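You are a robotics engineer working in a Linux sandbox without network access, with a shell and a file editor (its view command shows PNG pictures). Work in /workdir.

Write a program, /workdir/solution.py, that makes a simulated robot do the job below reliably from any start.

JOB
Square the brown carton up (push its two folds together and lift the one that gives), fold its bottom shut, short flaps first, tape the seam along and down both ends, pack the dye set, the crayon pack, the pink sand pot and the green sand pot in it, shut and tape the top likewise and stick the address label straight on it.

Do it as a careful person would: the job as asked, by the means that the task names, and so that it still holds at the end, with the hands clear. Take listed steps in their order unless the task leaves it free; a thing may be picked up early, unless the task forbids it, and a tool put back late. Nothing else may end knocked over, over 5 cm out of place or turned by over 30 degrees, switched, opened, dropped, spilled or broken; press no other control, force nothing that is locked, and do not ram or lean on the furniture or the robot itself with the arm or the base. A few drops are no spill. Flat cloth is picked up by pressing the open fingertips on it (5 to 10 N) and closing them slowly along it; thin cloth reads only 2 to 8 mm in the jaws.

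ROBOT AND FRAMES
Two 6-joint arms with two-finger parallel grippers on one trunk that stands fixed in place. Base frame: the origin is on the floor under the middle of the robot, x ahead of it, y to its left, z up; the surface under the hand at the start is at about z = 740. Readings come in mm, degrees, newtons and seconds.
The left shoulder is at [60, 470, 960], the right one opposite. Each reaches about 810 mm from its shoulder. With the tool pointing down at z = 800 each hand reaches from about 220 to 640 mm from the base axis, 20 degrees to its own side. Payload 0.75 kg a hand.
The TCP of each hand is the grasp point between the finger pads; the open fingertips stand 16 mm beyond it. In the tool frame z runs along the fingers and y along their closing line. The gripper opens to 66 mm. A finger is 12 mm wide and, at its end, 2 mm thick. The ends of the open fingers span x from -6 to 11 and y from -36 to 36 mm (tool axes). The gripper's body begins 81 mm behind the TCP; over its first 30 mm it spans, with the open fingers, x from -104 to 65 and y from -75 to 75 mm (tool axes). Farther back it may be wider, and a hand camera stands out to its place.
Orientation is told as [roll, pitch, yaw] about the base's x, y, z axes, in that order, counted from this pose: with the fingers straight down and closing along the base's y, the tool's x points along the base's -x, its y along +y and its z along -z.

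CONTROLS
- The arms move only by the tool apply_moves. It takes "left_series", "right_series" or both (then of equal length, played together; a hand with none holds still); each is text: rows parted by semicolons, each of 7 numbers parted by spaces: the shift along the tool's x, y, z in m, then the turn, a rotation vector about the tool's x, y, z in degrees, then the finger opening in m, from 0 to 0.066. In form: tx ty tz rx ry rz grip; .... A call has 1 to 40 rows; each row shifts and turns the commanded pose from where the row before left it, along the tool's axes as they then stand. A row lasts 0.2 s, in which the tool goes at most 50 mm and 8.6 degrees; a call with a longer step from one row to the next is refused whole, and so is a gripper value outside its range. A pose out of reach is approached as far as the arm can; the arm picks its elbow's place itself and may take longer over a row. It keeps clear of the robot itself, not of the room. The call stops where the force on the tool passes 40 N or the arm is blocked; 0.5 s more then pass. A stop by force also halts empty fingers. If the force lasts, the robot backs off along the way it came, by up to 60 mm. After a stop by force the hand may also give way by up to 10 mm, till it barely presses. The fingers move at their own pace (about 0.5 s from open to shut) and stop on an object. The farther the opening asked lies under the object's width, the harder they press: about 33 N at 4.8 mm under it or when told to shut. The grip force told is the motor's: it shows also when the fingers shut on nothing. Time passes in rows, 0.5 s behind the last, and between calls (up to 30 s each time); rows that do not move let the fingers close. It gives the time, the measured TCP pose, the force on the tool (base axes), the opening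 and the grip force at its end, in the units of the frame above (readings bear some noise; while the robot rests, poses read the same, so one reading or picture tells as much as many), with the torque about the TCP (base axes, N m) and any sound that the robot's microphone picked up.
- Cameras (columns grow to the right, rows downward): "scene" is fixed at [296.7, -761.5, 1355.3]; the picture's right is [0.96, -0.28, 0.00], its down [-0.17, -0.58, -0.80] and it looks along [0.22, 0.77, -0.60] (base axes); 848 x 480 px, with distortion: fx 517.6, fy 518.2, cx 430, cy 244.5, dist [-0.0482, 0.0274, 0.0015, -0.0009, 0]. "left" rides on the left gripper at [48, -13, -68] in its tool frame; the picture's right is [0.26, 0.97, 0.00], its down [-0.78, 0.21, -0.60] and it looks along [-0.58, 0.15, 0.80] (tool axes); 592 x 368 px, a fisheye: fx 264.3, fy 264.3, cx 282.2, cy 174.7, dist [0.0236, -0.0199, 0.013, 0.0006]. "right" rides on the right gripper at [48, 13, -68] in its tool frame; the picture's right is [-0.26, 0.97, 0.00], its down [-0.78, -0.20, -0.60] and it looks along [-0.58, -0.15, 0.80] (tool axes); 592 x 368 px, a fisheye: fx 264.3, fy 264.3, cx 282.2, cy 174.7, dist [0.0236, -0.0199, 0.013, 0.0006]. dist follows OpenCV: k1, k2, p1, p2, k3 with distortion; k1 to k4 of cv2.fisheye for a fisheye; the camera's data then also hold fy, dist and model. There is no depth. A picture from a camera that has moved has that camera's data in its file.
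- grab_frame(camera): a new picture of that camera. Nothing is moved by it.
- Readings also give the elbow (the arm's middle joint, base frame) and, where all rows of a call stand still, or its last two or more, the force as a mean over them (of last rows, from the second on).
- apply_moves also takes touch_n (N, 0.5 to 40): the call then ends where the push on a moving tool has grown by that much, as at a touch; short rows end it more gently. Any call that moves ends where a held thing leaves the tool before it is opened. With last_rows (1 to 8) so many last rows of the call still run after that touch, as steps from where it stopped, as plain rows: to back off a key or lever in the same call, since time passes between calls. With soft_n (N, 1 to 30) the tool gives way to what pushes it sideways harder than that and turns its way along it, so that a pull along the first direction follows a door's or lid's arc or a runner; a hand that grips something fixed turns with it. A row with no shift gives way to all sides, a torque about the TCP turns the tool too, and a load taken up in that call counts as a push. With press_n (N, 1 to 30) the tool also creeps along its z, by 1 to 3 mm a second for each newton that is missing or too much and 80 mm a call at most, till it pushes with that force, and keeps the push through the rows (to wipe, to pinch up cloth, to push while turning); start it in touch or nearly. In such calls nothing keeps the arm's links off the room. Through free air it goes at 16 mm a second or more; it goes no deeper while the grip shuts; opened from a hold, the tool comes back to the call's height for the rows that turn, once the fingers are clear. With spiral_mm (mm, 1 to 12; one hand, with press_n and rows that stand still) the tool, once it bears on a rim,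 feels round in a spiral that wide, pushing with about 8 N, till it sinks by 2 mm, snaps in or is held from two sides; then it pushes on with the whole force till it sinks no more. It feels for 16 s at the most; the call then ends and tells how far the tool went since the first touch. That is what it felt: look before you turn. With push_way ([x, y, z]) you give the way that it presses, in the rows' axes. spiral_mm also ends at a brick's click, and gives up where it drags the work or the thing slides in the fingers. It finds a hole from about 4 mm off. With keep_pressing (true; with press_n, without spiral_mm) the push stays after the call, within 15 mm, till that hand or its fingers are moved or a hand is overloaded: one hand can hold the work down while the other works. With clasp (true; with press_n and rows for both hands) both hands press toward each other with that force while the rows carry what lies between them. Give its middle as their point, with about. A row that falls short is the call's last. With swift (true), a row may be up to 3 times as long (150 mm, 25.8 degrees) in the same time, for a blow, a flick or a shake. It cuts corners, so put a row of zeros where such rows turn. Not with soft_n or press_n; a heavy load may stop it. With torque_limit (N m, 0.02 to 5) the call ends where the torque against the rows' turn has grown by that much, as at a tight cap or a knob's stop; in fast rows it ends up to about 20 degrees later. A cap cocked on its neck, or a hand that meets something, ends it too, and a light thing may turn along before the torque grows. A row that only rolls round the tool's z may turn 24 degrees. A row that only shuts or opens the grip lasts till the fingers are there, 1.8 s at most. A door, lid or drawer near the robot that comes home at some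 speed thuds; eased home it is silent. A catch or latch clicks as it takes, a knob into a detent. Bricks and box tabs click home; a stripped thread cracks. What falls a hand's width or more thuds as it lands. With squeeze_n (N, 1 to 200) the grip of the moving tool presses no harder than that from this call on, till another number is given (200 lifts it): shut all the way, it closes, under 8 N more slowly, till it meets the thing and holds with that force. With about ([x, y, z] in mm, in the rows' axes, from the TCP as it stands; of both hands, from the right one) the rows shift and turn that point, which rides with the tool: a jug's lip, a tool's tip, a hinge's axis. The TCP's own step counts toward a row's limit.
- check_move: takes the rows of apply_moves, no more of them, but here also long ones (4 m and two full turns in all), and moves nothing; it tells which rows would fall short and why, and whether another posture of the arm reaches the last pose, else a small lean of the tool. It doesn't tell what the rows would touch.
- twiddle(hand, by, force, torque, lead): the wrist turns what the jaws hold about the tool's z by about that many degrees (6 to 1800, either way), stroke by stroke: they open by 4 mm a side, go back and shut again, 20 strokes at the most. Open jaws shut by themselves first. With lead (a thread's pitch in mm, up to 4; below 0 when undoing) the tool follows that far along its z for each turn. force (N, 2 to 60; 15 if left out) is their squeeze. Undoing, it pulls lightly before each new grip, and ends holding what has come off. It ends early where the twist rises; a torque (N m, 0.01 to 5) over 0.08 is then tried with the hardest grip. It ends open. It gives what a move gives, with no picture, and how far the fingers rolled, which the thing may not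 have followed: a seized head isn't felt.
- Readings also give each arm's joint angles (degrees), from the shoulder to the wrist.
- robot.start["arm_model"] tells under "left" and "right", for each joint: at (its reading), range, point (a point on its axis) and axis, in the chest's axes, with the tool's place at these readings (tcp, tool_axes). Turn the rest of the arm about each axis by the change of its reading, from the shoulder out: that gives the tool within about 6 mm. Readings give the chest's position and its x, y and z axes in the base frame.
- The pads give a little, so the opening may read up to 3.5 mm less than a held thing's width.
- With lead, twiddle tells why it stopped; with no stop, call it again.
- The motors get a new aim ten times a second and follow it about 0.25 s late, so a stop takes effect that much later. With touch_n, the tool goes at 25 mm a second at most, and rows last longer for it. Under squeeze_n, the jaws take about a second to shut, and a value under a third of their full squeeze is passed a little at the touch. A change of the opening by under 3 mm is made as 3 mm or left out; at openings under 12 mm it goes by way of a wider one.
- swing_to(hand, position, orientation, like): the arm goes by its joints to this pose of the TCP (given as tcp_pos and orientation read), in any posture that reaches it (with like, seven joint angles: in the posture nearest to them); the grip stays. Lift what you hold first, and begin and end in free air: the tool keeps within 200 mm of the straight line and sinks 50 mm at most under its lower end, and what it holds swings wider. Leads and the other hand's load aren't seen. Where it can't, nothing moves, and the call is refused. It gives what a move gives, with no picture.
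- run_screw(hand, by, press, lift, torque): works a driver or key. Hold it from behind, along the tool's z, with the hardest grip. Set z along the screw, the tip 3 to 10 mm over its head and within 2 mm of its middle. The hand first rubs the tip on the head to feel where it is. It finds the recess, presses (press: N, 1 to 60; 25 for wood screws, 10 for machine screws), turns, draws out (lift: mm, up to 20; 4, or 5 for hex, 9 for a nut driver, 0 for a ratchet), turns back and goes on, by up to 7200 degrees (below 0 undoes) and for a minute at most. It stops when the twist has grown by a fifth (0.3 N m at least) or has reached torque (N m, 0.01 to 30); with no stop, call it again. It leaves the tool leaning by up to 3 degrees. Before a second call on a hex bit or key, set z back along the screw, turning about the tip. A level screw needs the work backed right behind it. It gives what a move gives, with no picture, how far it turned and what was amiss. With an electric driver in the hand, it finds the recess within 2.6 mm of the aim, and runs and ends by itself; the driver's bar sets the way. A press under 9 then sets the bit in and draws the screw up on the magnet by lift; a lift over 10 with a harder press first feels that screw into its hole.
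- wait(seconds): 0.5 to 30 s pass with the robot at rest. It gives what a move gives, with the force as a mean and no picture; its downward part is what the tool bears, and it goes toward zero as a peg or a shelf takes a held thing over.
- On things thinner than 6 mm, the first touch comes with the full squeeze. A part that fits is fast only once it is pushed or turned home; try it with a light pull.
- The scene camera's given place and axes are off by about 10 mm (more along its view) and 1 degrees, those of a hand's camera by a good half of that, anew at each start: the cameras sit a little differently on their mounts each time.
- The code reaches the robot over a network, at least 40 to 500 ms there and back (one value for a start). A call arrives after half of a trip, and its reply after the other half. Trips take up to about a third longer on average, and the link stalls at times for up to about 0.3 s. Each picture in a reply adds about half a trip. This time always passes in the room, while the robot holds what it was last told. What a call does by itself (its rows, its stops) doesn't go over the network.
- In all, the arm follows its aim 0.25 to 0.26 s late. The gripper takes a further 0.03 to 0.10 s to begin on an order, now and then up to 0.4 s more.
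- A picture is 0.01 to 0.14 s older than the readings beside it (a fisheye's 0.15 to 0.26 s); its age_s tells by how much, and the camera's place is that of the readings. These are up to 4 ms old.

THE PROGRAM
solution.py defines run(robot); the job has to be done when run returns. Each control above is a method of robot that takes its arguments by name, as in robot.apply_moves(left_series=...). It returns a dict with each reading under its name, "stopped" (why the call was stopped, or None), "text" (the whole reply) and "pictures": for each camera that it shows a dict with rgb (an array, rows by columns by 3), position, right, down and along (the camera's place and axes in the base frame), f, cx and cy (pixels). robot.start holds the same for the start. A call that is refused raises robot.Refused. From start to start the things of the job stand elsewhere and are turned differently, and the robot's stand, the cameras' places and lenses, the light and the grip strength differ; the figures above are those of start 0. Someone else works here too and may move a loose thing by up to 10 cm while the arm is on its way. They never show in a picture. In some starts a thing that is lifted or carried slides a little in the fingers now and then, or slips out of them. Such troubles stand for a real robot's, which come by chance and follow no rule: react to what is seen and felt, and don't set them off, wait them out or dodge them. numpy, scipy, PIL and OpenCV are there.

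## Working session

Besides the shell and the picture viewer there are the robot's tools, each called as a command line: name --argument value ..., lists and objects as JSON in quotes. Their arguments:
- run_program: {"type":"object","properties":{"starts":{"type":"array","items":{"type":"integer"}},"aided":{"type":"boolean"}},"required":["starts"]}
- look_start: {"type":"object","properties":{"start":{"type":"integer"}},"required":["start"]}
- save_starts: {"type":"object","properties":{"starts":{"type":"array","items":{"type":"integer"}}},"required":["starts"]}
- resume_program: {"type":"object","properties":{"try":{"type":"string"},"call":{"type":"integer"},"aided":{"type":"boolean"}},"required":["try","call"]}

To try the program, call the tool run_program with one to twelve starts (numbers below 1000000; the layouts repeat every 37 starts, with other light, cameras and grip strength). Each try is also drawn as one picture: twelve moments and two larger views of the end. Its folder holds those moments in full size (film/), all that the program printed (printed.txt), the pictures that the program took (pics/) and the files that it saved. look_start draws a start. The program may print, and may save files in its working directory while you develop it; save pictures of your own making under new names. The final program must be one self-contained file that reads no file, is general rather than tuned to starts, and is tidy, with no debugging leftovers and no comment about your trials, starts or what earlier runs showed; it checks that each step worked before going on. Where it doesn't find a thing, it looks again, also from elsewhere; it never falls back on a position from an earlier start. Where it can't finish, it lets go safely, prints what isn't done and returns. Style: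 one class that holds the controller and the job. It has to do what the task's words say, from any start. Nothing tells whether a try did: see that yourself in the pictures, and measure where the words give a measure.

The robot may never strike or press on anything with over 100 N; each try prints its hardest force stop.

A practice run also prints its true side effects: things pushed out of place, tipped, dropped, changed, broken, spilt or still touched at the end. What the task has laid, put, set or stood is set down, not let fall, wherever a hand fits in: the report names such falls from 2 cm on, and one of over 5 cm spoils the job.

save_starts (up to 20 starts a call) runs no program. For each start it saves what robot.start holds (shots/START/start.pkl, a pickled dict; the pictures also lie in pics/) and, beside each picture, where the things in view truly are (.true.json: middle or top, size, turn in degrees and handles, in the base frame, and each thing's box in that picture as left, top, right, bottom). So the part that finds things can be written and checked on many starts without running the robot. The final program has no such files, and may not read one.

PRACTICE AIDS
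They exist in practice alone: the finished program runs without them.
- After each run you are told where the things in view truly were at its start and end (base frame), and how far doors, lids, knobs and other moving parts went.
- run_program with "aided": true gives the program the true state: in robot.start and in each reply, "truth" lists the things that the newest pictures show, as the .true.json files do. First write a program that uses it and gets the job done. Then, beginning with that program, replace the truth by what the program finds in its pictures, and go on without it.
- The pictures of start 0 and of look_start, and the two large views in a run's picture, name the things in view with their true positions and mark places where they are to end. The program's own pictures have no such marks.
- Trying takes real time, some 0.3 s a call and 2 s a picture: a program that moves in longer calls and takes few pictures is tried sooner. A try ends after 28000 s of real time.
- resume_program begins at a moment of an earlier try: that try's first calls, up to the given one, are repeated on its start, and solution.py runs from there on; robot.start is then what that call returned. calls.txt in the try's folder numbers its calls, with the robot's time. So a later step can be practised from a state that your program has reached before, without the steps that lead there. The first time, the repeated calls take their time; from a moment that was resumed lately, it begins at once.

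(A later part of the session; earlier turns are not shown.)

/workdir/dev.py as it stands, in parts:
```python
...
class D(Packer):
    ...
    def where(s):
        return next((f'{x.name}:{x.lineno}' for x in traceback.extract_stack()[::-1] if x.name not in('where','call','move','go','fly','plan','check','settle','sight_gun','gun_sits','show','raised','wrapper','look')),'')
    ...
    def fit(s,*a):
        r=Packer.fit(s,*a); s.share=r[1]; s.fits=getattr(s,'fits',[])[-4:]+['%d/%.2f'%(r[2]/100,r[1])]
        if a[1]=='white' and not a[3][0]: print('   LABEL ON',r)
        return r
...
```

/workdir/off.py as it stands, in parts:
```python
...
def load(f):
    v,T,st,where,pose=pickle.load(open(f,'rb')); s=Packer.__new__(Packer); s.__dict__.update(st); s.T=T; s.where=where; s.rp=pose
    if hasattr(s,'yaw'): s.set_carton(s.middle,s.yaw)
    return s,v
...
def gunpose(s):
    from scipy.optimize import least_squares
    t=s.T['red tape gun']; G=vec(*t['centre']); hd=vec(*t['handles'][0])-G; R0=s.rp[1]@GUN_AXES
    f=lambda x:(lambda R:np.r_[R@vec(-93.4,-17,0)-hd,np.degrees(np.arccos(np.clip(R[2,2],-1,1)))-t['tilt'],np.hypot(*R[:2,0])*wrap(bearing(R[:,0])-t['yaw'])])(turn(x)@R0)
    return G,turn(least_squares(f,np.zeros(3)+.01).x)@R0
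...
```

View /workdir/v/a.png

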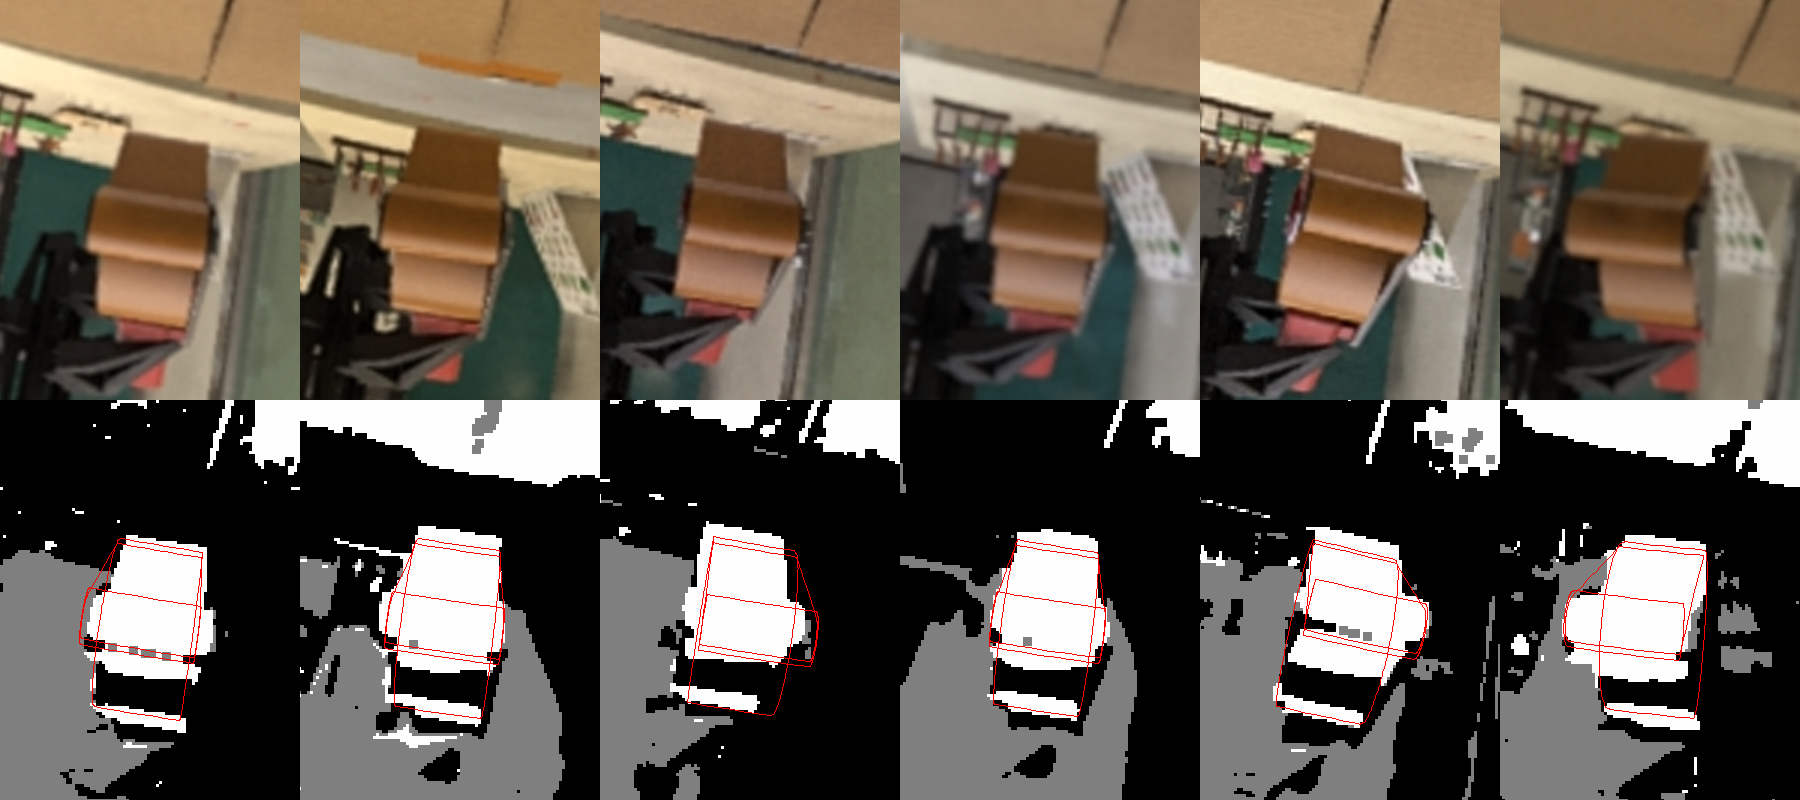

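```bash
cd /workdir && for s in 0 3 9 12 17 20 46 52; do echo "== $s"; grep -E "left the tool|force on the tool|SEEN tape gun.*tilt|NOT SEEN tape|can't reach" runs/085_start$s/log.txt | grep -v "^TROUBLE.*stopped" | sed -e 's/stopped in row/row/; s/(right hand): the held thing left the tool; the commanded pose is now the measured one/LEFT/; s/ | .*//; s/(right hand): the force on the tool passed its limit.*one/FORCE/' | cut -c1-175 | uniq -f2 | head -22; done
```

```text
== 0
   SEEN tape gun [ 501. -546.   10.] err [7. 0. 0.] (0, 0, 29) tilt 0 197/0.73 54/0.18 25/0.13 6/0.03 -117/-0.74
[246|560] take_gun:1046 r 458,-574,817 e 3,-0,4 g0 F2 row 6 LEFT roller 605,119,-145 RO 160,-36,-51 
   SEEN tape gun [ 483.5 -559.5   12.5] err [8.5 1.5 0.5] (0, 0, 29) tilt 0 105/0.84 44/0.41 21/0.31 42/0.40 35/0.37
[283|630] tape_half:1125 r 438,-389,824 e -1,1,4 g0 F3 row 29 LEFT roller 181,-1,-145 RO 195,-23,-57 
   SEEN tape gun [ 420. -338.  104.] err [ 8.  4. -2.] (0, 0, 29) tilt 0 58/0.59 35/0.55 -12/-0.18 26/0.32 18/0.22
   SEEN tape gun [ 441. -538.    9.] err [7. 1. 1.] (0, 0, 29) tilt 0 95/0.80 42/0.38 15/0.24 42/0.38 24/0.26
[505|1130] take_gun:1046 r 464,-573,817 e 4,-0,4 g0 F2 row 6 LEFT roller 589,211,-71 RO 161,-39,-51 
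   SEEN tape gun [ 490.  -561.    12.5] err [8.  1.  0.5] (0, 0, 29) tilt 0 105/0.84 45/0.41 21/0.31 43/0.41 36/0.37
== 3
   SEEN tape gun [ 444.  -649.     8.5] err [ 0.  -3.  -1.5] (0, 0, 29) tilt 0 168/0.79 65/0.28 44/0.23 24/0.12 -74/-0.93
[35|57] carry:1275 l 318,-11,817 e 1,-1,2 g0 F1 row 5 (left hand): the held thing left the tool; the commanded pose is now the measured one 
[476|963] put_gun:1069 r 467,-361,834 e 58,14,14 g0 F1 row 10 LEFT roller 196,-9,51 RO 185,-35,44 
   SEEN tape gun [ 547.5 -244.   128. ] err [-2.5  0.  -1. ] (0, 0, 29) tilt 0 83/0.74 43/0.57 6/0.09 26/0.30 32/0.47
   SEEN tape gun [ 409. -649.    8.] err [ 1. -3. -1.] (0, 0, 29) tilt 0 80/0.75 33/0.29 25/0.35 22/0.28 16/0.18
[539|1098] take_gun:1046 r 371,-673,816 e 1,-1,3 g0 F1 row 6 LEFT roller 692,29,-71 RO 177,-38,-48 
   SEEN tape gun [ 403.5 -667.    10. ] err [ 0.5 -3.  -1. ] (0, 0, 29) tilt 0 77/0.72 30/0.29 0/0.00 23/0.26 -10/-0.47
== 9
   SEEN tape gun [ 450.5 -498.     8.5] err [ 6.5 -2.  -1.5] (0, 0, 29) tilt 0 193/0.73 54/0.21 12/0.07 49/0.22 -56/-0.86
[217|489] put_gun:1069 r 513,-359,938 e 56,17,118 g0 F2 row 6 LEFT roller 126,-17,-154 RO 286,129,-32 thud
   SEEN tape gun [ 447.5 -248.5  112. ] err [4.5 0.5 0. ] (-90, 48, 85) tilt 90 49/0.45 24/0.42 58/0.91 25/0.32 28/0.55
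   SEEN tape gun [ 421.5 -560.   -13. ] err [ 7.5 -4.   0. ] (0, 0, 29) tilt 0 94/0.78 25/0.21 18/0.26 41/0.39 33/0.40
[372|850] put_gun:1069 r 508,-360,880 e 54,18,60 g0 F1 row 11 LEFT roller 193,-2,50 RO 187,-55,65 
   SEEN tape gun [ 579.5 -195.   176. ] err [ 4.5 -2.   0. ] (0, 0, 29) tilt 0 77/0.77 44/0.53 15/0.21 33/0.39 2/0.05
TROUBLE 394 the right hand can't reach [ 464. -275. 1040.] ['route:372', 'arc:349']
   SEEN tape gun [ 579.5 -195.   176. ] err [ 4.5 -2.   0. ] (0, 0, 29) tilt 0 75/0.75 44/0.53 17/0.24 31/0.38 24/0.30
TROUBLE 412 the right hand can't reach [ 464. -275. 1040.] ['route:372', 'arc:349']
   SEEN tape gun [ 577.5 -195.   176. ] err [ 2.5 -2.   0. ] (0, 0, 29) tilt 0 79/0.78 45/0.54 12/0.17 33/0.39 -9/-0.21
TROUBLE 430 the right hand can't reach [ 464. -275. 1040.] ['route:372', 'arc:349']
   SEEN tape gun [ 580.  -194.5  176. ] err [ 5.  -1.5  0. ] (0, 0, 29) tilt 0 77/0.77 44/0.53 14/0.19 33/0.39 -2/-0.10
TROUBLE 448 the right hand can't reach [ 464. -275. 1040.] ['route:372', 'arc:349']
   SEEN tape gun [ 579.5 -195.   176. ] err [ 4.5 -2.   0. ] (0, 0, 29) tilt 0 78/0.77 44/0.54 13/0.17 33/0.40 -1/-0.04
TROUBLE 466 the right hand can't reach [ 464. -275. 1040.] ['route:372', 'arc:349']
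   SEEN tape gun [ 580.  -194.5  176. ] err [ 5.  -1.5  0. ] (0, 0, 29) tilt 0 77/0.76 44/0.53 15/0.22 33/0.40 -5/-0.56
TROUBLE 484 the right hand can't reach [ 464. -275. 1040.] ['route:372', 'arc:349']
== 12
   SEEN tape gun [ 396.5 -592.     8.5] err [ 2.5  4.  -1.5] (0, 0, 29) tilt 0 160/0.74 54/0.25 15/0.08 23/0.13 59/0.32
[1089|2172] tape_half:1125 r 444,-410,822 e 2,2,2 g0 F2 row 31 LEFT roller 181,16,-71 RO 190,-28,-56 
   SEEN tape gun [ 429.5 -364.5  110. ] err [-0.5  3.5  0. ] (0, 0, 29) tilt 0 61/0.58 39/0.58 -5/-0.07 27/0.32 -22/-0.25
   SEEN tape gun [ 400.5 -591.5    9. ] err [2.5 4.5 0. ] (0, 0, 29) tilt 0 76/0.67 26/0.23 15/0.19 26/0.23 -21/-0.84
[1148|2284] tape_half:1125 r 369,-478,813 e -67,-61,-7 g0 F3 row 23 LEFT roller 317,30,-71 RO 149,-61,-49 
   SEEN tape gun [ 349.5 -433.5   54. ] err [ 1.5  4.5 -1. ] (0, 0, 29) tilt 0 57/0.48 15/0.22 8/0.19 16/0.21 13/0.22
[1174|2331] fetch_gun:1010 r 295,-537,1027 e 1,2,-13 g0 F1 row 20 LEFT 
   SEEN tape gun [ 326.  -542.5   13.5] err [-1.   3.5  0.5] (-90, -20.5, 49) tilt 90 46/0.46 62/0.72 18/0.39 42/0.49 -24/-0.74
[1196|2364] fetch_gun:1005 r 224,-574,769 e 11,-5,21 g60 F1 row 17 (right hand): the force on the tool passed its limit at 58 N (the readings are from after the stop); the com
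   SEEN tape gun [ 336.  -544.5   15.5] err [ 0.   3.5 -0.5] (-90, -20.5, 49) tilt 90 50/0.47 65/0.71 18/0.33 45/0.49 -11/-0.68
[1218|2397] fetch_gun:1005 r 236,-580,768 e 12,-5,20 g60 F3 row 17 (right hand): the force on the tool passed its limit at 52 N (the readings are from after the stop); the com
   SEEN tape gun [ 345.5 -546.5   18. ] err [0.5 3.5 0. ] (-90, -20.5, 49) tilt 90 54/0.49 68/0.73 18/0.30 48/0.50 -22/-0.68
FAIL RuntimeError("the right hand can't reach [ 300. -706. 1040.]") ['job:13', 'go_on:94', '<lambda>:1588', 'tape:1195', 'persist:1466']
== 17
   SEEN tape gun [ 447. -545.   10.] err [3. 1. 0.] (0, 0, 29) tilt 0 179/0.72 45/0.17 20/0.11 6/0.03 -111/-0.86
[36|77] bring:1259 l 328,75,822 e -1,1,-43 g0 F2 row 1 (left hand): the held thing left the tool; the commanded pose is now the measured one 
[231|557] tape_half:1125 r 431,-387,818 e -14,-17,-2 g0 F2 row 27 LEFT roller 221,-24,-145 RO 172,-0,-54 
   SEEN tape gun [ 395. -360.  100.] err [ 5.  3. -1.] (0, 0, 29) tilt 0 46/0.51 27/0.43 -3/-0.05 18/0.24 -19/-0.23
   SEEN tape gun [ 423. -542.    8.] err [ 6.  0. -1.] (0, 0, 29) tilt 0 91/0.78 41/0.39 15/0.19 38/0.35 26/0.31
[358|881] put_gun:1072 r 410,-570,794 e 1,-1,3 g0 F2 row 3 LEFT roller 621,85,-145 RO 207,-41,-27 
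   SEEN tape gun [ 478.  -555.    12.5] err [ 5.   1.  -0.5] (0, 0, 29) tilt 0 101/0.82 48/0.47 20/0.31 43/0.42 34/0.35
[507|1250] put_gun:1069 r 484,-382,921 e 59,13,101 g0 F4 row 7 LEFT roller 151,-36,-159 RO 258,130,-33 
   SEEN tape gun [ 427. -289.  114.] err [3. 3. 0.] (-90, 48, 85) tilt 90 9/0.11 16/0.29 54/0.86 19/0.27 -39/-0.78
FAIL RuntimeError("the right hand can't reach [ 321. -655. 1040.]") ['job:13', 'go_on:94', '<lambda>:1587', 'tape:1196', 'recover_gun:1019']
== 20
   SEEN tape gun [ 448.5 -540.    10. ] err [4.5 6.  0. ] (0, 0, 29) tilt 0 165/0.71 0/0.00 8/0.04 17/0.08 -144/-0.73
[207|440] tape_half:1125 r 343,-464,818 e -62,-81,-2 g0 F1 row 16 LEFT roller 349,46,-145 RO 165,-39,-52 
   SEEN tape gun [ 367.5 -453.5   66. ] err [1.5 4.5 1. ] (0, 0, 29) tilt 0 61/0.49 16/0.21 2/0.03 19/0.22 9/0.15
   SEEN tape gun [ 422.5 -534.    10. ] err [4.5 5.  0. ] (0, 0, 29) tilt 0 84/0.73 33/0.32 10/0.14 35/0.33 20/0.24
[265|549] take_gun:1046 r 386,-558,815 e 3,1,2 g0 F1 row 6 LEFT roller 574,105,-145 RO 166,-40,-47 
   SEEN tape gun [ 413.  -540.5   11.5] err [4.  4.5 0.5] (0, 0, 29) tilt 0 79/0.70 28/0.27 8/0.12 29/0.28 16/0.19
[330|683] tape_half:1125 r 411,-383,822 e -0,3,2 g0 F2 row 29 LEFT roller 191,13,-145 RO 180,-29,-55 
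   SEEN tape gun [ 402.  -339.5  100. ] err [ 4.   8.5 -2. ] (0, 0, 29) tilt 0 38/0.40 25/0.40 -4/-0.06 14/0.17 -18/-0.24
[358|741] fetch_gun:1012 r 415,-549,969 e 111,20,186 g0 F0 row 21 LEFT 
   NOT SEEN tape gun 0.14
   NOT SEEN tape gun 0.17
== 46
   SEEN tape gun [ 450. -501.    9.] err [ 6. -5. -1.] (0, 0, 29) tilt 0 182/0.76 45/0.19 -8/-0.04 9/0.04 -73/-0.83
   SEEN tape gun [ 221.5 -552.  -170. ] err [-187.5  -34.     2. ] (0, 0, 29) tilt 175 13/0.50 5/0.22 -29/-0.46 -18/-0.27 -2/-0.03
   SEEN tape gun [ 266. -558. -150.] err [  2.  -4. -11.] (90, -7, 45) tilt 176 10/0.28 11/0.42 0/0.11 13/0.46 -26/-0.37
   SEEN tape gun [ 230. -556. -170.] err [-181.  -36.   -1.] (0, 0, 29) tilt 176 15/0.51 7/0.32 -28/-0.44 -19/-0.27 3/0.04
[111|254] fetch_gun:1012 r 318,-527,781 e 18,4,32 g20 F5 row 3 (right hand): the force on the tool passed its limit at 40 N (the readings are from after the stop); the command
   NOT SEEN tape gun -0.85
   NOT SEEN tape gun -0.78
== 52
   SEEN tape gun [ 491.5 -449.     9.5] err [-2.5 -3.  -0.5] (0, 0, 29) tilt 0 217/0.75 69/0.23 15/0.08 76/0.28 119/0.45
[37|77] fetch_gun:1012 r 326,-479,758 e 6,0,9 g22 F6 row 4 (right hand): the force on the tool passed its limit at 40 N (the readings are from after the stop); the commande 
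   SEEN tape gun [ 250. -499. -170.] err [-189.  -34.    0.] (0, 0, 29) tilt 174 15/0.53 -35/-0.50 -30/-0.57 7/0.28 6/0.09
[65|135] fetch_gun:1012 r 328,-471,777 e 8,8,28 g22 F4 row 3 (right hand): the force on the tool passed its limit at 40 N (the readings are from after the stop); the commande 
   NOT SEEN tape gun -0.91
   NOT SEEN tape gun -0.85
```

```bash
cd /workdir && cat solution.py; cat sc.py pm.py; ls runs/085_start46 | head -80 | tr '\n' ' '
```

```text
import sys; sys.path.insert(0,'/workdir')
from dev import *
def guntest(robot):
    s=D(robot); s.take_stock(); s.set_carton(vec(380,-10),SEAM); s.gun_home=s.things['tape gun']
    for k,(u,z,pitch) in enumerate(((0,0,0),(195,890,153),(0,0,0),(240,965,153))):
        print('DROP',k)
        if not u:
            g=s.things.pop('tape gun'); s.attempt(lambda:s.fetch_gun({**g,'lie':GUN_LIES[4],'p':g['p']+34*heading(g['yaw']-90)})); s.let_go(); s.recover_gun(); continue
        s.take_gun(); flat=turn((s.yaw+180)*Z)@GUN_AXES.T
        s.attempt(lambda:(s.fly(right=goal(s.spot(200,15,TABLE+100)-flat@s.lever['right'],flat,push=3*Z),bend=-1,step=25,spin=5),
          s.fly(right=s.gun_at(u,z,pitch),bend=-1,step=25,spin=5,hold=2), s.go('right',goal(grip=66,push=O),hold=4))); s.let_go(); s.recover_gun()
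    s.restore_gun(); s.let_go()
def job(robot): D(robot).go_on()
def run(robot): guard(guntest if os.getcwd().endswith(('start46','start52')) else job,robot)
"""sc.py cols scale x0,y0,x1,y1 RUN_startN:k ...: montage of the k-th scene pictures"""
import sys,glob,cv2,numpy as np
c=int(sys.argv[1]); sc=float(sys.argv[2]); x0,y0,x1,y1=map(int,sys.argv[3].split(',')); I=[]
for a in sys.argv[4:]:
    r,k=a.split(':'); f=sorted(glob.glob(f'runs/{r}/pics/*_scene.png'))[int(k)]
    im=cv2.resize(cv2.imread(f)[y0:y1,x0:x1],None,fx=sc,fy=sc,interpolation=cv2.INTER_AREA if sc<1 else cv2.INTER_CUBIC); cv2.putText(im,a[4:],(3,12),0,.45,(0,255,255)); I.append(im)
I+=[I[0]*0]*(-len(I)%c); cv2.imwrite('v/a.png',np.vstack([np.hstack(I[k:k+c]) for k in range(0,len(I),c)]))
"""pm.py dir cols scale [x0,y0,x1,y1] [glob]: montage of saved hand pictures"""
import sys,glob,pickle,cv2,numpy as np,os
sys.path.insert(0,'/workdir')
F=[f for d in sys.argv[1].split('+') for f in sorted(glob.glob('runs/'+d+'.pkl'))]; c=int(sys.argv[2]); sc=float(sys.argv[3]); I=[]
for f in F:
    im=pickle.load(open(f,'rb'))[0]['rgb'][...,::-1]
    if len(sys.argv)>4: x0,y0,x1,y1=map(int,sys.argv[4].split(',')); im=im[y0:y1,x0:x1]
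    im=cv2.resize(im,None,fx=sc,fy=sc,interpolation=cv2.INTER_AREA); cv2.putText(im,f.split('start')[1][:-4],(3,12),0,.4,(0,255,255)); I.append(im)
I+=[I[0]*0]*(-len(I)%c); cv2.imwrite('v/a.png',np.vstack([np.hstack(I[k:k+c]) for k in range(0,len(I),c)]))
047_right.pkl 050_right.pkl 053_right.pkl 056_right.pkl 070_right.pkl 073_right.pkl 076_right.pkl 079_right.pkl 093_right.pkl 096_right.pkl 099_right.pkl 102_right.pkl 121_right.pkl 124_right.pkl 127_right.pkl 130_right.pkl 133_right.pkl 136_right.pkl 139_right.pkl calls.txt film film.png lay.pkl log.txt pics printed.txt solution.py states.pkl 
```

```bash
cd /workdir && export OMP_NUM_THREADS=1 && python3 pm.py '085_start46/0[45]*_right+085_start52/0[45]*_right' 4 0.75; ./lg2 085_start46 26 47 130;  ./lg2 085_start20 345 362 150
```

```text
[28|41] fetch_gun:1004 r 412,-403,1034 e 0,-0,1 g66 F3   | 433,-139,746 y-93 t0 
[30|46] fetch_gun:1004 r 336,-537,1041 e -0,-1,1 g60 F5  
[31|50] fetch_gun:1005 r 336,-536,748 e -0,-0,0 g60 F3  
[32|51] fetch_gun:1007 r 336,-536,748 e -0,-0,-0 g22 F5  
[33|56] fetch_gun:1010 r 336,-537,1038 e 0,-1,-2 g22 F8  
[34|65] fetch_gun:1011 r 589,-486,1034 e -1,1,-1 g22 F9  
[35|67] fetch_gun:1011 r 641,-478,1034 e 0,-1,-0 g22 F9  
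[36|76] fetch_gun:1012 r 305,-530,784 e -1,0,1 g22 F2  
[37|77] fetch_gun:1012 r 305,-531,757 e 5,-0,8 g22 F35  
[38|78] fetch_gun:1013 r 302,-530,749 e 2,1,0 g66 F5  
[39|80] fetch_gun:1014 r 308,-531,858 e 0,-1,-1 g66 F4  
[40|82] let_go:1472 l 414,97,1039 e -1,1,5 g66 F1 r 309,-530,860 e 1,-0,1 g66 F4  
[41|83] let_go:1473 l 414,97,1077 e -0,2,4 g66 F8 r 308,-530,899 e 0,-0,-0 g66 F3  
[42|84] let_go:1474 l 414,98,1078 e -1,2,4 g66 F7 r 307,-528,1020 e -1,2,0 g66 F3  
[44|88] let_go:1474 l 400,329,1001 e 0,-1,1 g66 F3 r 401,-331,1002 e 1,-1,2 g66 F2  
[45|89] search:715 r 400,-331,1042 e 0,-1,2 g66 F3  
[46|92] search:715 r 330,-558,1050 e -0,2,0 g66 F3  
[346|708] search:715 r 330,-430,1051 e 0,-0,1 g66 F6  
[347|711] search:715 r 330,-301,1051 e -0,-1,1 g66 F7  
[349|712] search:715 r 330,-301,1051 e -0,-1,1 g66 F6  
[350|715] search:715 r 327,-149,1050 e -3,1,0 g66 F8  
   SEEN tape gun [ 402.  -339.5  100. ] err [ 4.   8.5 -2. ] (0, 0, 29) tilt 0 38/0.40 25/0.40 -4/-0.06 14/0.17 -18/-0.24
[352|717] fetch_gun:1004 r 327,-149,1050 e -3,1,-0 g66 F8  
[353|720] fetch_gun:1004 r 439,-455,1041 e 0,-2,1 g60 F3  
[354|724] fetch_gun:1005 r 439,-455,749 e -0,-2,1 g60 F3  
[355|726] fetch_gun:1007 r 438,-455,747 e -1,-2,-1 g22 F6  
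[356|730] fetch_gun:1010 r 439,-455,1039 e -0,-2,-1 g22 F8  
[357|736] fetch_gun:1011 r 636,-510,1034 e -1,-3,-0 g22 F10  
[358|741] fetch_gun:1012 r 415,-549,969 e 111,20,186 g0 F0 stopped in row 21 (right hand): the held thing left the tool; the commanded pose is now the
TROUBLE 358 stopped in row 21 (right hand): the held thing left the tool; the commanded pose is now the measured ['fetch_gun:1012']
[360|743] let_go:1472 l 400,332,997 e 0,-0,1 g66 F1 r 415,-549,969 e 0,0,-0 g25 F1  
[361|744] let_go:1473 l 399,333,1035 e -0,1,-1 g66 F3 r 415,-550,1009 e -0,-0,0 g25 F5  
[362|746] let_go:1474 l 400,332,1036 e -0,0,-1 g66 F4 r 415,-549,1019 e 0,-0,-1 g25 F4  
```

View /workdir/v/a.png

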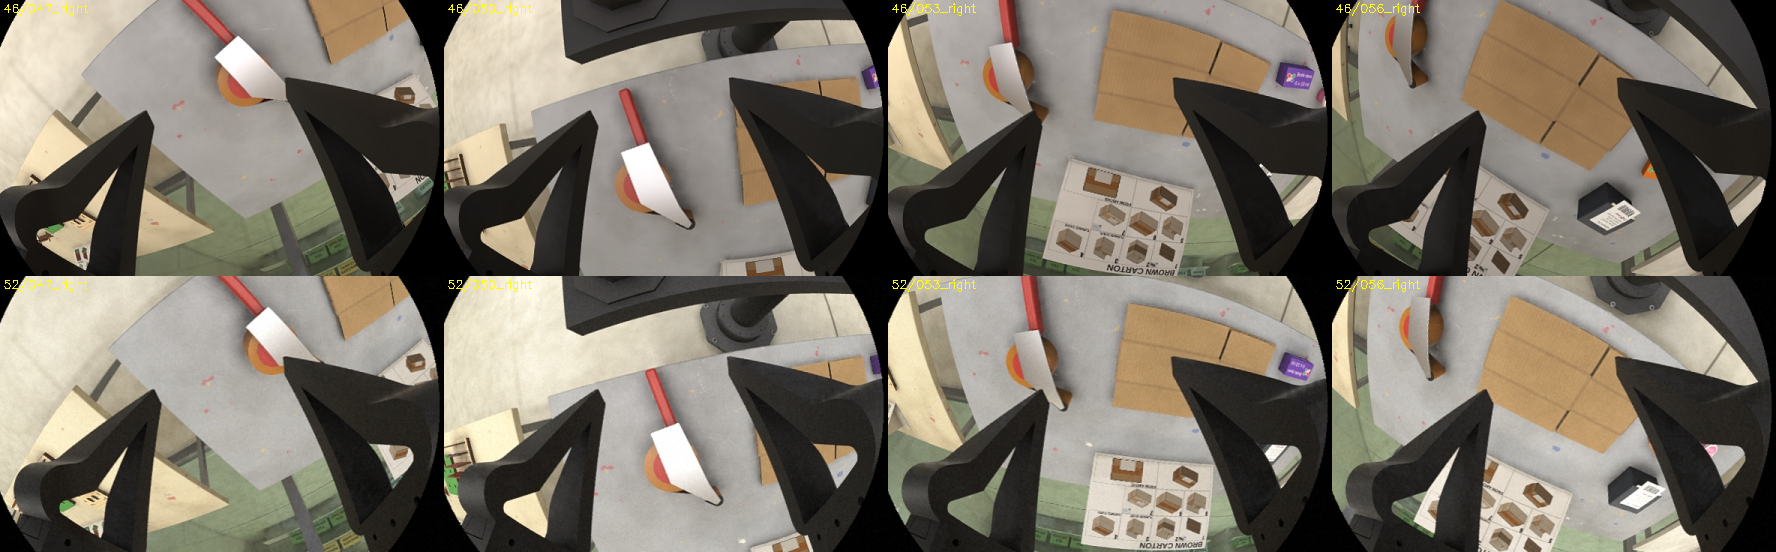

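```bash
cd /workdir && export OMP_NUM_THREADS=1 && cat > t.py <<'E'
from off import *
import re
for d in sorted(glob.glob('runs/08[35]_start*')):
    try: S=pickle.load(open(d+'/states.pkl','rb'))
    except Exception: continue
    L=open(d+'/log.txt').read()
    ks=[int(k) for k in re.findall(r'\[(\d+)\|\d+\] take_gun:\d+ r \S+ e \S+ g22',L)]
    F=[pickle.loads(S[k])['reply']['right_grasp_force'] for k in ks[:3] if k in S]
    print(d[5:],'F',np.round(np.mean(F),1) if F else None,'picks',len(re.findall(r'\] take_gun:\d+ r \S+,7[45]\d e \S+ g22',L)),'gun drops',len(re.findall(r'\] \w*(?:gun|tape_half|dab)\w*:.*left the tool',L)),'other',len(re.findall(r'\] (?:carry|bring|set_down|stand_up)\w*:.*left the tool',L)))
E
python3 t.py; ./lg2 085_start12 1190 1197 150; ./lg2 085_start9 390 395 150; ./lg2 085_start17 520 540 150
```

```text
083_start11 F 33.0 picks 4 gun drops 0 other 0
083_start12 F None picks 0 gun drops 0 other 2
083_start17 F 27.9 picks 3 gun drops 2 other 0
083_start20 F None picks 0 gun drops 0 other 0
083_start26 F 25.8 picks 4 gun drops 0 other 0
083_start3 F 33.3 picks 4 gun drops 1 other 0
083_start33 F 32.9 picks 4 gun drops 0 other 0
083_start34 F 32.8 picks 4 gun drops 0 other 0
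083_start4 F 33.4 picks 6 gun drops 0 other 0
083_start6 F 32.4 picks 4 gun drops 0 other 0
083_start7 F 20.8 picks 2 gun drops 0 other 0
083_start9 F 22.9 picks 4 gun drops 1 other 0
085_start0 F 32.9 picks 7 gun drops 3 other 0
085_start12 F 30.0 picks 16 gun drops 3 other 0
085_start15 F 28.2 picks 11 gun drops 0 other 0
085_start17 F 27.9 picks 7 gun drops 3 other 1
085_start20 F 33.0 picks 5 gun drops 4 other 0
085_start22 F 20.7 picks 10 gun drops 0 other 0
085_start3 F 32.8 picks 5 gun drops 2 other 1
085_start46 F None picks 0 gun drops 0 other 0
085_start52 F None picks 0 gun drops 0 other 0
085_start6 F None picks 0 gun drops 0 other 0
085_start7 F 21.0 picks 4 gun drops 0 other 0
085_start9 F 23.1 picks 6 gun drops 2 other 0
[1191|2351] search:715 r 330,-300,1049 e 0,-0,-1 g66 F7  
[1192|2354] search:715 r 330,-150,1048 e -0,0,-2 g66 F9  
   SEEN tape gun [ 326.  -542.5   13.5] err [-1.   3.5  0.5] (-90, -20.5, 49) tilt 90 46/0.46 62/0.72 18/0.39 42/0.49 -24/-0.74
[1194|2356] fetch_gun:1004 r 330,-150,1047 e 0,0,-3 g66 F7  
[1195|2359] fetch_gun:1004 r 214,-571,1040 e 1,-1,-0 g60 F4  
[1196|2364] fetch_gun:1005 r 224,-574,769 e 11,-5,21 g60 F1 stopped in row 17 (right hand): the force on the tool passed its limit at 58 N (the readin
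TROUBLE 1196 stopped in row 17 (right hand): the force on the tool passed its limit at 58 N (the readings are fro ['fetch_gun:1005']
[391|879] search:715 r 329,-300,1050 e -1,0,0 g66 F6  
[392|882] search:715 r 330,-149,1050 e -0,1,-0 g66 F9  
   SEEN tape gun [ 579.5 -195.   176. ] err [ 4.5 -2.   0. ] (0, 0, 29) tilt 0 77/0.77 44/0.53 15/0.21 33/0.39 2/0.05
[394|884] fetch_gun:1004 r 330,-149,1050 e -0,1,0 g66 F7  
TROUBLE 394 the right hand can't reach [ 464. -275. 1040.] ['route:372', 'arc:349']
[520|1277] search:715 r 330,-301,1052 e -0,-1,2 g66 F7  
[522|1279] search:715 r 330,-301,1051 e -0,-1,1 g66 F6  
[523|1282] search:715 r 328,-151,1050 e -2,-1,0 g66 F9  
   SEEN tape gun [ 427. -289.  114.] err [3. 3. 0.] (-90, 48, 85) tilt 90 9/0.11 16/0.29 54/0.86 19/0.27 -39/-0.78
[525|1285] fetch_gun:1004 r 328,-151,1050 e -2,-1,0 g66 F8  
[526|1289] fetch_gun:1004 r 454,-350,1040 e -0,-0,-0 g60 F2  
[527|1292] fetch_gun:1005 r 454,-350,902 e 0,-1,-1 g60 F3  
[528|1293] fetch_gun:1007 r 454,-350,902 e -0,-0,-1 g34 F2  
[529|1296] fetch_gun:1010 r 453,-352,1037 e -1,-2,-3 g34 F8  
[530|1303] fetch_gun:1011 r 636,-515,1032 e -2,-0,-2 g34 F11  
[531|1312] fetch_gun:1012 r 303,-576,785 e -1,-2,2 g34 F5  
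[532|1317] fetch_gun:1012 r 297,-575,766 e -1,-0,1 g34 F5  
[533|1319] fetch_gun:1013 r 298,-575,767 e -1,-0,2 g65 F8  
[534|1321] fetch_gun:1014 r 319,-655,836 e -1,0,-0 g66 F6  
FAIL RuntimeError("the right hand can't reach [ 321. -655. 1040.]") ['job:13', 'go_on:94', '<lambda>:1587', 'tape:1196', 'recover_gun:1019']
```

```bash
cd /workdir && export OMP_NUM_THREADS=1 && cat > t.py <<'E'
from off import *
s,v=load('runs/085_start9/178_right.pkl')
for k,t in s.T.items():
    if 'carton ' not in k: print(k,{a:b for a,b in t.items() if a in('centre','size','yaw')})
import itertools
for run in ('085_start9','085_start12','085_start15','085_start22','085_start20','085_start0','085_start7','085_start3','085_start17'):
    n=0
    for f in sorted(glob.glob(f'runs/{run}/*_left.pkl')):
        s,v=load(f)
        if not s.where.startswith('tape_half'): continue
        n+=1
        if n>3: break
        G,R=gunpose(s); p,T=s.rp; RO=GUN_AXES.T@T.T@(G+R@vec(141,-50,0)-p)
        sh=lambda u,v_,w:[p+(part+(u,v_,w))@(T@GUN_AXES).T for part in TAPE]
        a=s.fit([v],'tape',sh,ROLLER,(0,2,2)); b=s.fit([v],'tape',sh,a[0],(3,1.5,1.5))
        print(f[9:-9],RO,'vw',a[0]-RO,'%.2f'%a[1],'uvw',b[0]-RO,'%.2f'%b[1])
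E
python3 t.py
```

```text
brown carton {'centre': [303.0, -17.0, 864.0], 'size': [220.0, 96.0, 4.0], 'yaw': -76.0}
dye set {'centre': [532.0, 316.0, 756.0], 'size': [100.0, 50.0, 32.0], 'yaw': 163.0}
crayon pack {'centre': [525.0, 455.0, 751.0], 'size': [92.0, 52.0, 22.0], 'yaw': 178.0}
sand pot 0 {'centre': [373.0, 436.0, 759.0], 'size': [50.0, 50.0, 38.0], 'yaw': 76.0}
sand pot 1 {'centre': [422.0, 339.0, 759.0], 'size': [50.0, 50.0, 38.0], 'yaw': -13.0}
address label {'centre': [611.0, 151.0, 815.0], 'size': [76.0, 114.0, 0.0], 'yaw': -103.0}
red tape gun {'centre': [444.0, -496.0, 769.0], 'size': [307.0, 125.0, 58.0], 'yaw': 10.0}
label feeder {'centre': [637.0, 145.0, 777.0], 'size': [120.0, 118.0, 75.0], 'yaw': -103.0}
start9/185 [183.  -32.   30.8] vw [-3.  -3.5 -2.8] 0.51 uvw [ 17.3 -12.5  -2.5] 0.50
start9/214 [186.1 -28.   25.6] vw [-6.1 -0.  -5.6] 0.50 uvw [-3.1 -3.  -5.3] 0.49
start9/278 [182.7 -31.7  31.3] vw [-2.7 -3.8 -5.3] 0.53 uvw [ 15.3 -12.8  -3.8] 0.52
start12/1022 [177.4 -26.8  25.7] vw [2.6 4.3 1.8] 0.59 uvw [20.6 -9.5  1.8] 0.55
start12/314 [177.6 -25.4  32.9] vw [ 2.4 -2.6  1.1] 0.60 uvw [ 21.9 -12.    1.9] 0.58
start12/374 [175.6 -25.3  30.1] vw [ 4.4 -5.7  1.9] 0.60 uvw [11.2 -8.7  2.6] 0.59
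start15/227 [178.8 -36.7  10.5] vw [1.2 4.7 8.5] 0.52 uvw [2.7 4.7 9.3] 0.52
start15/257 [180.4 -38.    9.4] vw [-0.4  6.   8.6] 0.55 uvw [1.9 6.  9. ] 0.55
start15/288 [184.1 -37.6   8. ] vw [-4.1  7.6  9. ] 0.55 uvw [3.4 4.6 9. ] 0.54
start22/194 [179.1 -32.7  24.5] vw [0.9 3.2 0.5] 0.58 uvw [12.9 -3.2  2. ] 0.57
start22/255 [179.5 -30.8  27.1] vw [ 0.5 -2.2  1.9] 0.56 uvw [ 20.  -10.1   3.4] 0.54
start22/448 [180.7 -30.3  27.6] vw [-0.7  0.3  0.4] 0.53 uvw [0.  0.3 0.8] 0.53
start20/176 [187.1 -18.7   3.8] vw [-7.1  6.7  3.7] 0.54 uvw [-10.1  10.8   3.7] 0.56
start20/303 [174.2 -28.3   3.3] vw [5.8 0.3 4.2] 0.47 uvw [17.8 -8.   5.3] 0.45
start0/189 [177.2 -32.7  47.8] vw [ 2.8 -5.8 -2.8] 0.66 uvw [ 22.3 -12.2  -2.8] 0.63
start0/343 [178.5 -33.6  44.1] vw [ 1.5 -3.9 -4.1] 0.68 uvw [ 25.5 -14.4  -2.6] 0.65
start0/543 [178.  -33.   41.1] vw [ 2.  -0.5 -3.1] 0.65 uvw [12.5 -5.  -3.1] 0.64
start7/171 [182.2 -32.5  21.3] vw [-2.2 -5.5  7.7] 0.59 uvw [ 16.6 -13.    7.7] 0.57
start7/225 [184.5 -34.5  17.7] vw [-4.5 -2.   6.3] 0.58 uvw [ 16.5 -11.    8.5] 0.58
start7/409 [179.3 -32.7  17.6] vw [ 0.7 -2.8  9.4] 0.56 uvw [12.  -9.9  8.7] 0.55
start3/224 [181.3 -33.8  22.6] vw [-1.3  1.3  0.9] 0.62 uvw [0.2 0.6 1.2] 0.62
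start3/282 [182.9 -33.8   1.9] vw [-2.9  1.8  5.6] 0.66 uvw [ 9.1 -4.6  7.1] 0.65
start3/449 [180.  -32.3  22.4] vw [-0.   0.3  1.6] 0.60 uvw [-0.   0.3  2.4] 0.60
start17/291 [180.7 -34.6  27.1] vw [-0.7  9.6 -6.1] 0.54 uvw [-6.7 13.4 -5.8] 0.57
start17/320 [177.9 -34.2  32.2] vw [ 2.1  0.2 -4.7] 0.55 uvw [ 9.6 -0.6 -4. ] 0.55
start17/353 [181.5 -35.1  30.8] vw [-1.5  2.6 -6.8] 0.52 uvw [-18.   22.9  -7.9] 0.63
```

```bash
cd /workdir && ./lg2 085_start6 95 145 165; python3 sc.py 3 1.3 200,60,660,400 085_start6:1 085_start6:2 085_start20:-1 085_start12:1 085_start12:2 085_start15:-1
```

```text
[95|204] square_up:805 l 434,50,743 e 0,2,-1 g66 F19 r 445,-323,747 e -2,2,2 g66 F19   | 438,-138,746 y-89 t0 
[96|206] square_up:811 r 446,-319,772 e -1,-0,3 g66 F20   | 438,-136,759 y-89 t0 lw12
[97|208] square_up:813 l 435,51,743 e 1,3,-1 g66 F15 r 446,-303,814 e -1,-1,1 g66 F9   | 438,-128,782 y-89 t1 lw30
[98|211] square_up:814 l 436,52,743 e 2,3,-0 g66 F10 r 447,-271,856 e 1,-2,3 g66 F5   | 437,-112,802 y-89 t1 lw50
[99|213] square_up:815 l 435,50,749 e 1,7,-6 g66 F7   | 436,-111,806 y-89 t2 lw53
[100|217] square_up:816 l 429,51,752 e -5,1,-3 g66 F8 r 440,-151,893 e -1,8,5 g66 F8   | 432,-50,825 y-89 t4 lw102
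[101|228] square_up:817   | 432,-51,826 y-89 t4 lw104
[102|232] square_up:818 r 446,-332,812 e -1,-0,-1 g66 F4   | 434,-130,791 y-89 t4 lw36
[103|234] square_up:819 l 432,97,942 e -0,2,-2 g66 F5 r 448,-352,965 e -0,0,2 g66 F3   | 434,-127,788 y-89 t0 lw37
[104|235] look_at:734 l 434,95,947 e 2,1,4 g66 F3 r 448,-352,966 e 0,-0,3 g66 F3  
[105|238] look_at:734 l 392,60,917 e 1,1,-2 g66 F3 r 390,-321,919 e 0,-0,-0 g66 F5  
   CARTON lying guess [438.  -65.5 -88. ] seen [432.  -67.5 -88.   37.5] err [-1.  -0.5  1. ] share 0.92 434,-127,788 y-89 t0 lw37
[108|241] stand_up:831 r 390,-320,948 e -1,1,1 g66 F3  
[109|247] stand_up:831 r 318,-141,916 e 1,-0,-1 g66 F2  
[110|249] stand_up:832 r 339,-140,837 e 0,-0,1 g66 F4  
[111|252] stand_up:834 r 347,-139,871 e 3,0,2 g2 F4   | 428,-114,804 y-91 t26 bbf-13 lw7
[112|260] stand_up:844 r 473,-75,980 e 8,-6,8 g2 F7   | 426,-80,866 y-79 t81 bbf-6 ftf14 ltf-7 lw46
[113|262] stand_up:844 r 473,-75,980 e 8,-6,8 g2 F7  
[114|263] stand_up:845 r 468,-70,978 e 3,-2,6 g40 F3   | 430,-80,868 y-69 t86 bbf-5 lw43
[115|265] stand_up:846 r 477,-131,1017 e 3,-3,-1 g40 F10   | 437,-82,864 y-65 t90 bbf-5 lw41
[116|267] look_at:734 l 392,59,1046 e 2,-0,-0 g66 F3 r 475,-131,1047 e 1,-3,1 g40 F4  
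[117|270] look_at:734 l 367,125,1085 e -1,1,-1 g66 F8 r 367,-256,1086 e -1,0,0 g66 F6  
   CARTON standing guess [ 396.7 -128.8  -82. ] seen [ 421.2 -130.8  -70.5   42. ] err [-16.2  13.6  -5.5] share 0.86 437,-82,864 y-65 t90 bbf-5 lw41
[120|273] pinch:855 r 367,-256,1086 e -1,-0,0 g66 F5  
[121|276] pinch:855 r 512,-158,1018 e 1,-1,-1 g32 F10  
[122|278] pinch:856 r 500,-126,958 e 0,-1,-1 g32 F2   | 442,-84,864 y-60 t90 bbf-5 lw41
[123|280] pinch:857 r 500,-125,957 e -0,-1,-2 g0 F1   | 442,-84,864 y-59 t90 bbf-5 lw41
TROUBLE 123 a long flap isn't in the fingers ['lock_square:887', 'pinch:858']
[125|282] let_go:1472 l 366,126,1086 e -2,2,-0 g66 F4 r 500,-125,955 e -0,-1,-4 g25 F5  
[126|284] let_go:1473 l 369,125,1125 e 1,1,-1 g66 F7 r 499,-125,997 e -1,-1,-2 g25 F10   | 442,-84,864 y-60 t90 bbf-5 lw41
[127|285] let_go:1474 l 370,125,1124 e 2,1,-2 g66 F7 r 500,-125,1019 e 0,-1,-1 g25 F11  
[128|290] let_go:1474 l 399,330,997 e -1,-0,-3 g66 F3 r 400,-331,1000 e 0,-1,-0 g66 F2  
[129|292] look_at:734 l 402,330,1045 e 2,-0,-1 g66 F3 r 400,-332,1047 e 0,-2,1 g66 F3  
[130|295] look_at:734 l 382,126,1085 e 2,0,-1 g66 F6 r 378,-254,1087 e -2,1,1 g66 F5  
   CARTON standing guess [ 421.2 -130.8  -70.5] seen [ 448.7 -144.8  -58.    39. ] err [0.2 1.5 2. ] share 0.90 442,-84,864 y-60 t90 bbf-5 lw41
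[133|298] pinch:855 r 378,-254,1087 e -2,1,1 g66 F5  
TROUBLE 133 the right hand can't reach [ 556. -172. 1019.] ['route:372', 'arc:349']
[135|300] let_go:1472 l 382,125,1086 e 2,-0,-0 g66 F3 r 378,-254,1086 e -2,1,0 g66 F4  
[136|301] let_go:1473 l 379,125,1124 e -1,-0,-2 g66 F7 r 378,-254,1126 e -1,1,-0 g66 F5  
[137|302] let_go:1474 l 379,125,1125 e -0,-0,-1 g66 F7 r 378,-254,1126 e -1,1,0 g66 F5  
[138|305] let_go:1474 l 400,331,998 e 0,1,-2 g66 F3 r 398,-331,999 e -2,-1,-1 g66 F3  
[139|307] look_at:734 l 401,331,1043 e 1,1,-3 g66 F3 r 398,-331,1046 e -2,-1,0 g66 F3  
[140|310] look_at:734 l 393,111,1086 e 0,-0,-0 g66 F7 r 390,-268,1086 e -3,0,0 g66 F3  
   CARTON standing guess [ 448.7 -144.8  -58. ] seen [ 453.2 -143.8  -58.5   41.5] err [4.7 2.5 1.5] share 0.90 442,-84,864 y-60 t90 bbf-5 lw41
[143|313] pinch:855 r 390,-268,1086 e -3,1,-0 g66 F2  
TROUBLE 143 the right hand can't reach [ 560. -172. 1019.] ['route:372', 'arc:349']
FAIL RuntimeError("the right hand can't reach [ 560. -172. 1019.]") ['job:13', 'go_on:94', 'erect:1569', 'persist:1463', 'check:57']
```

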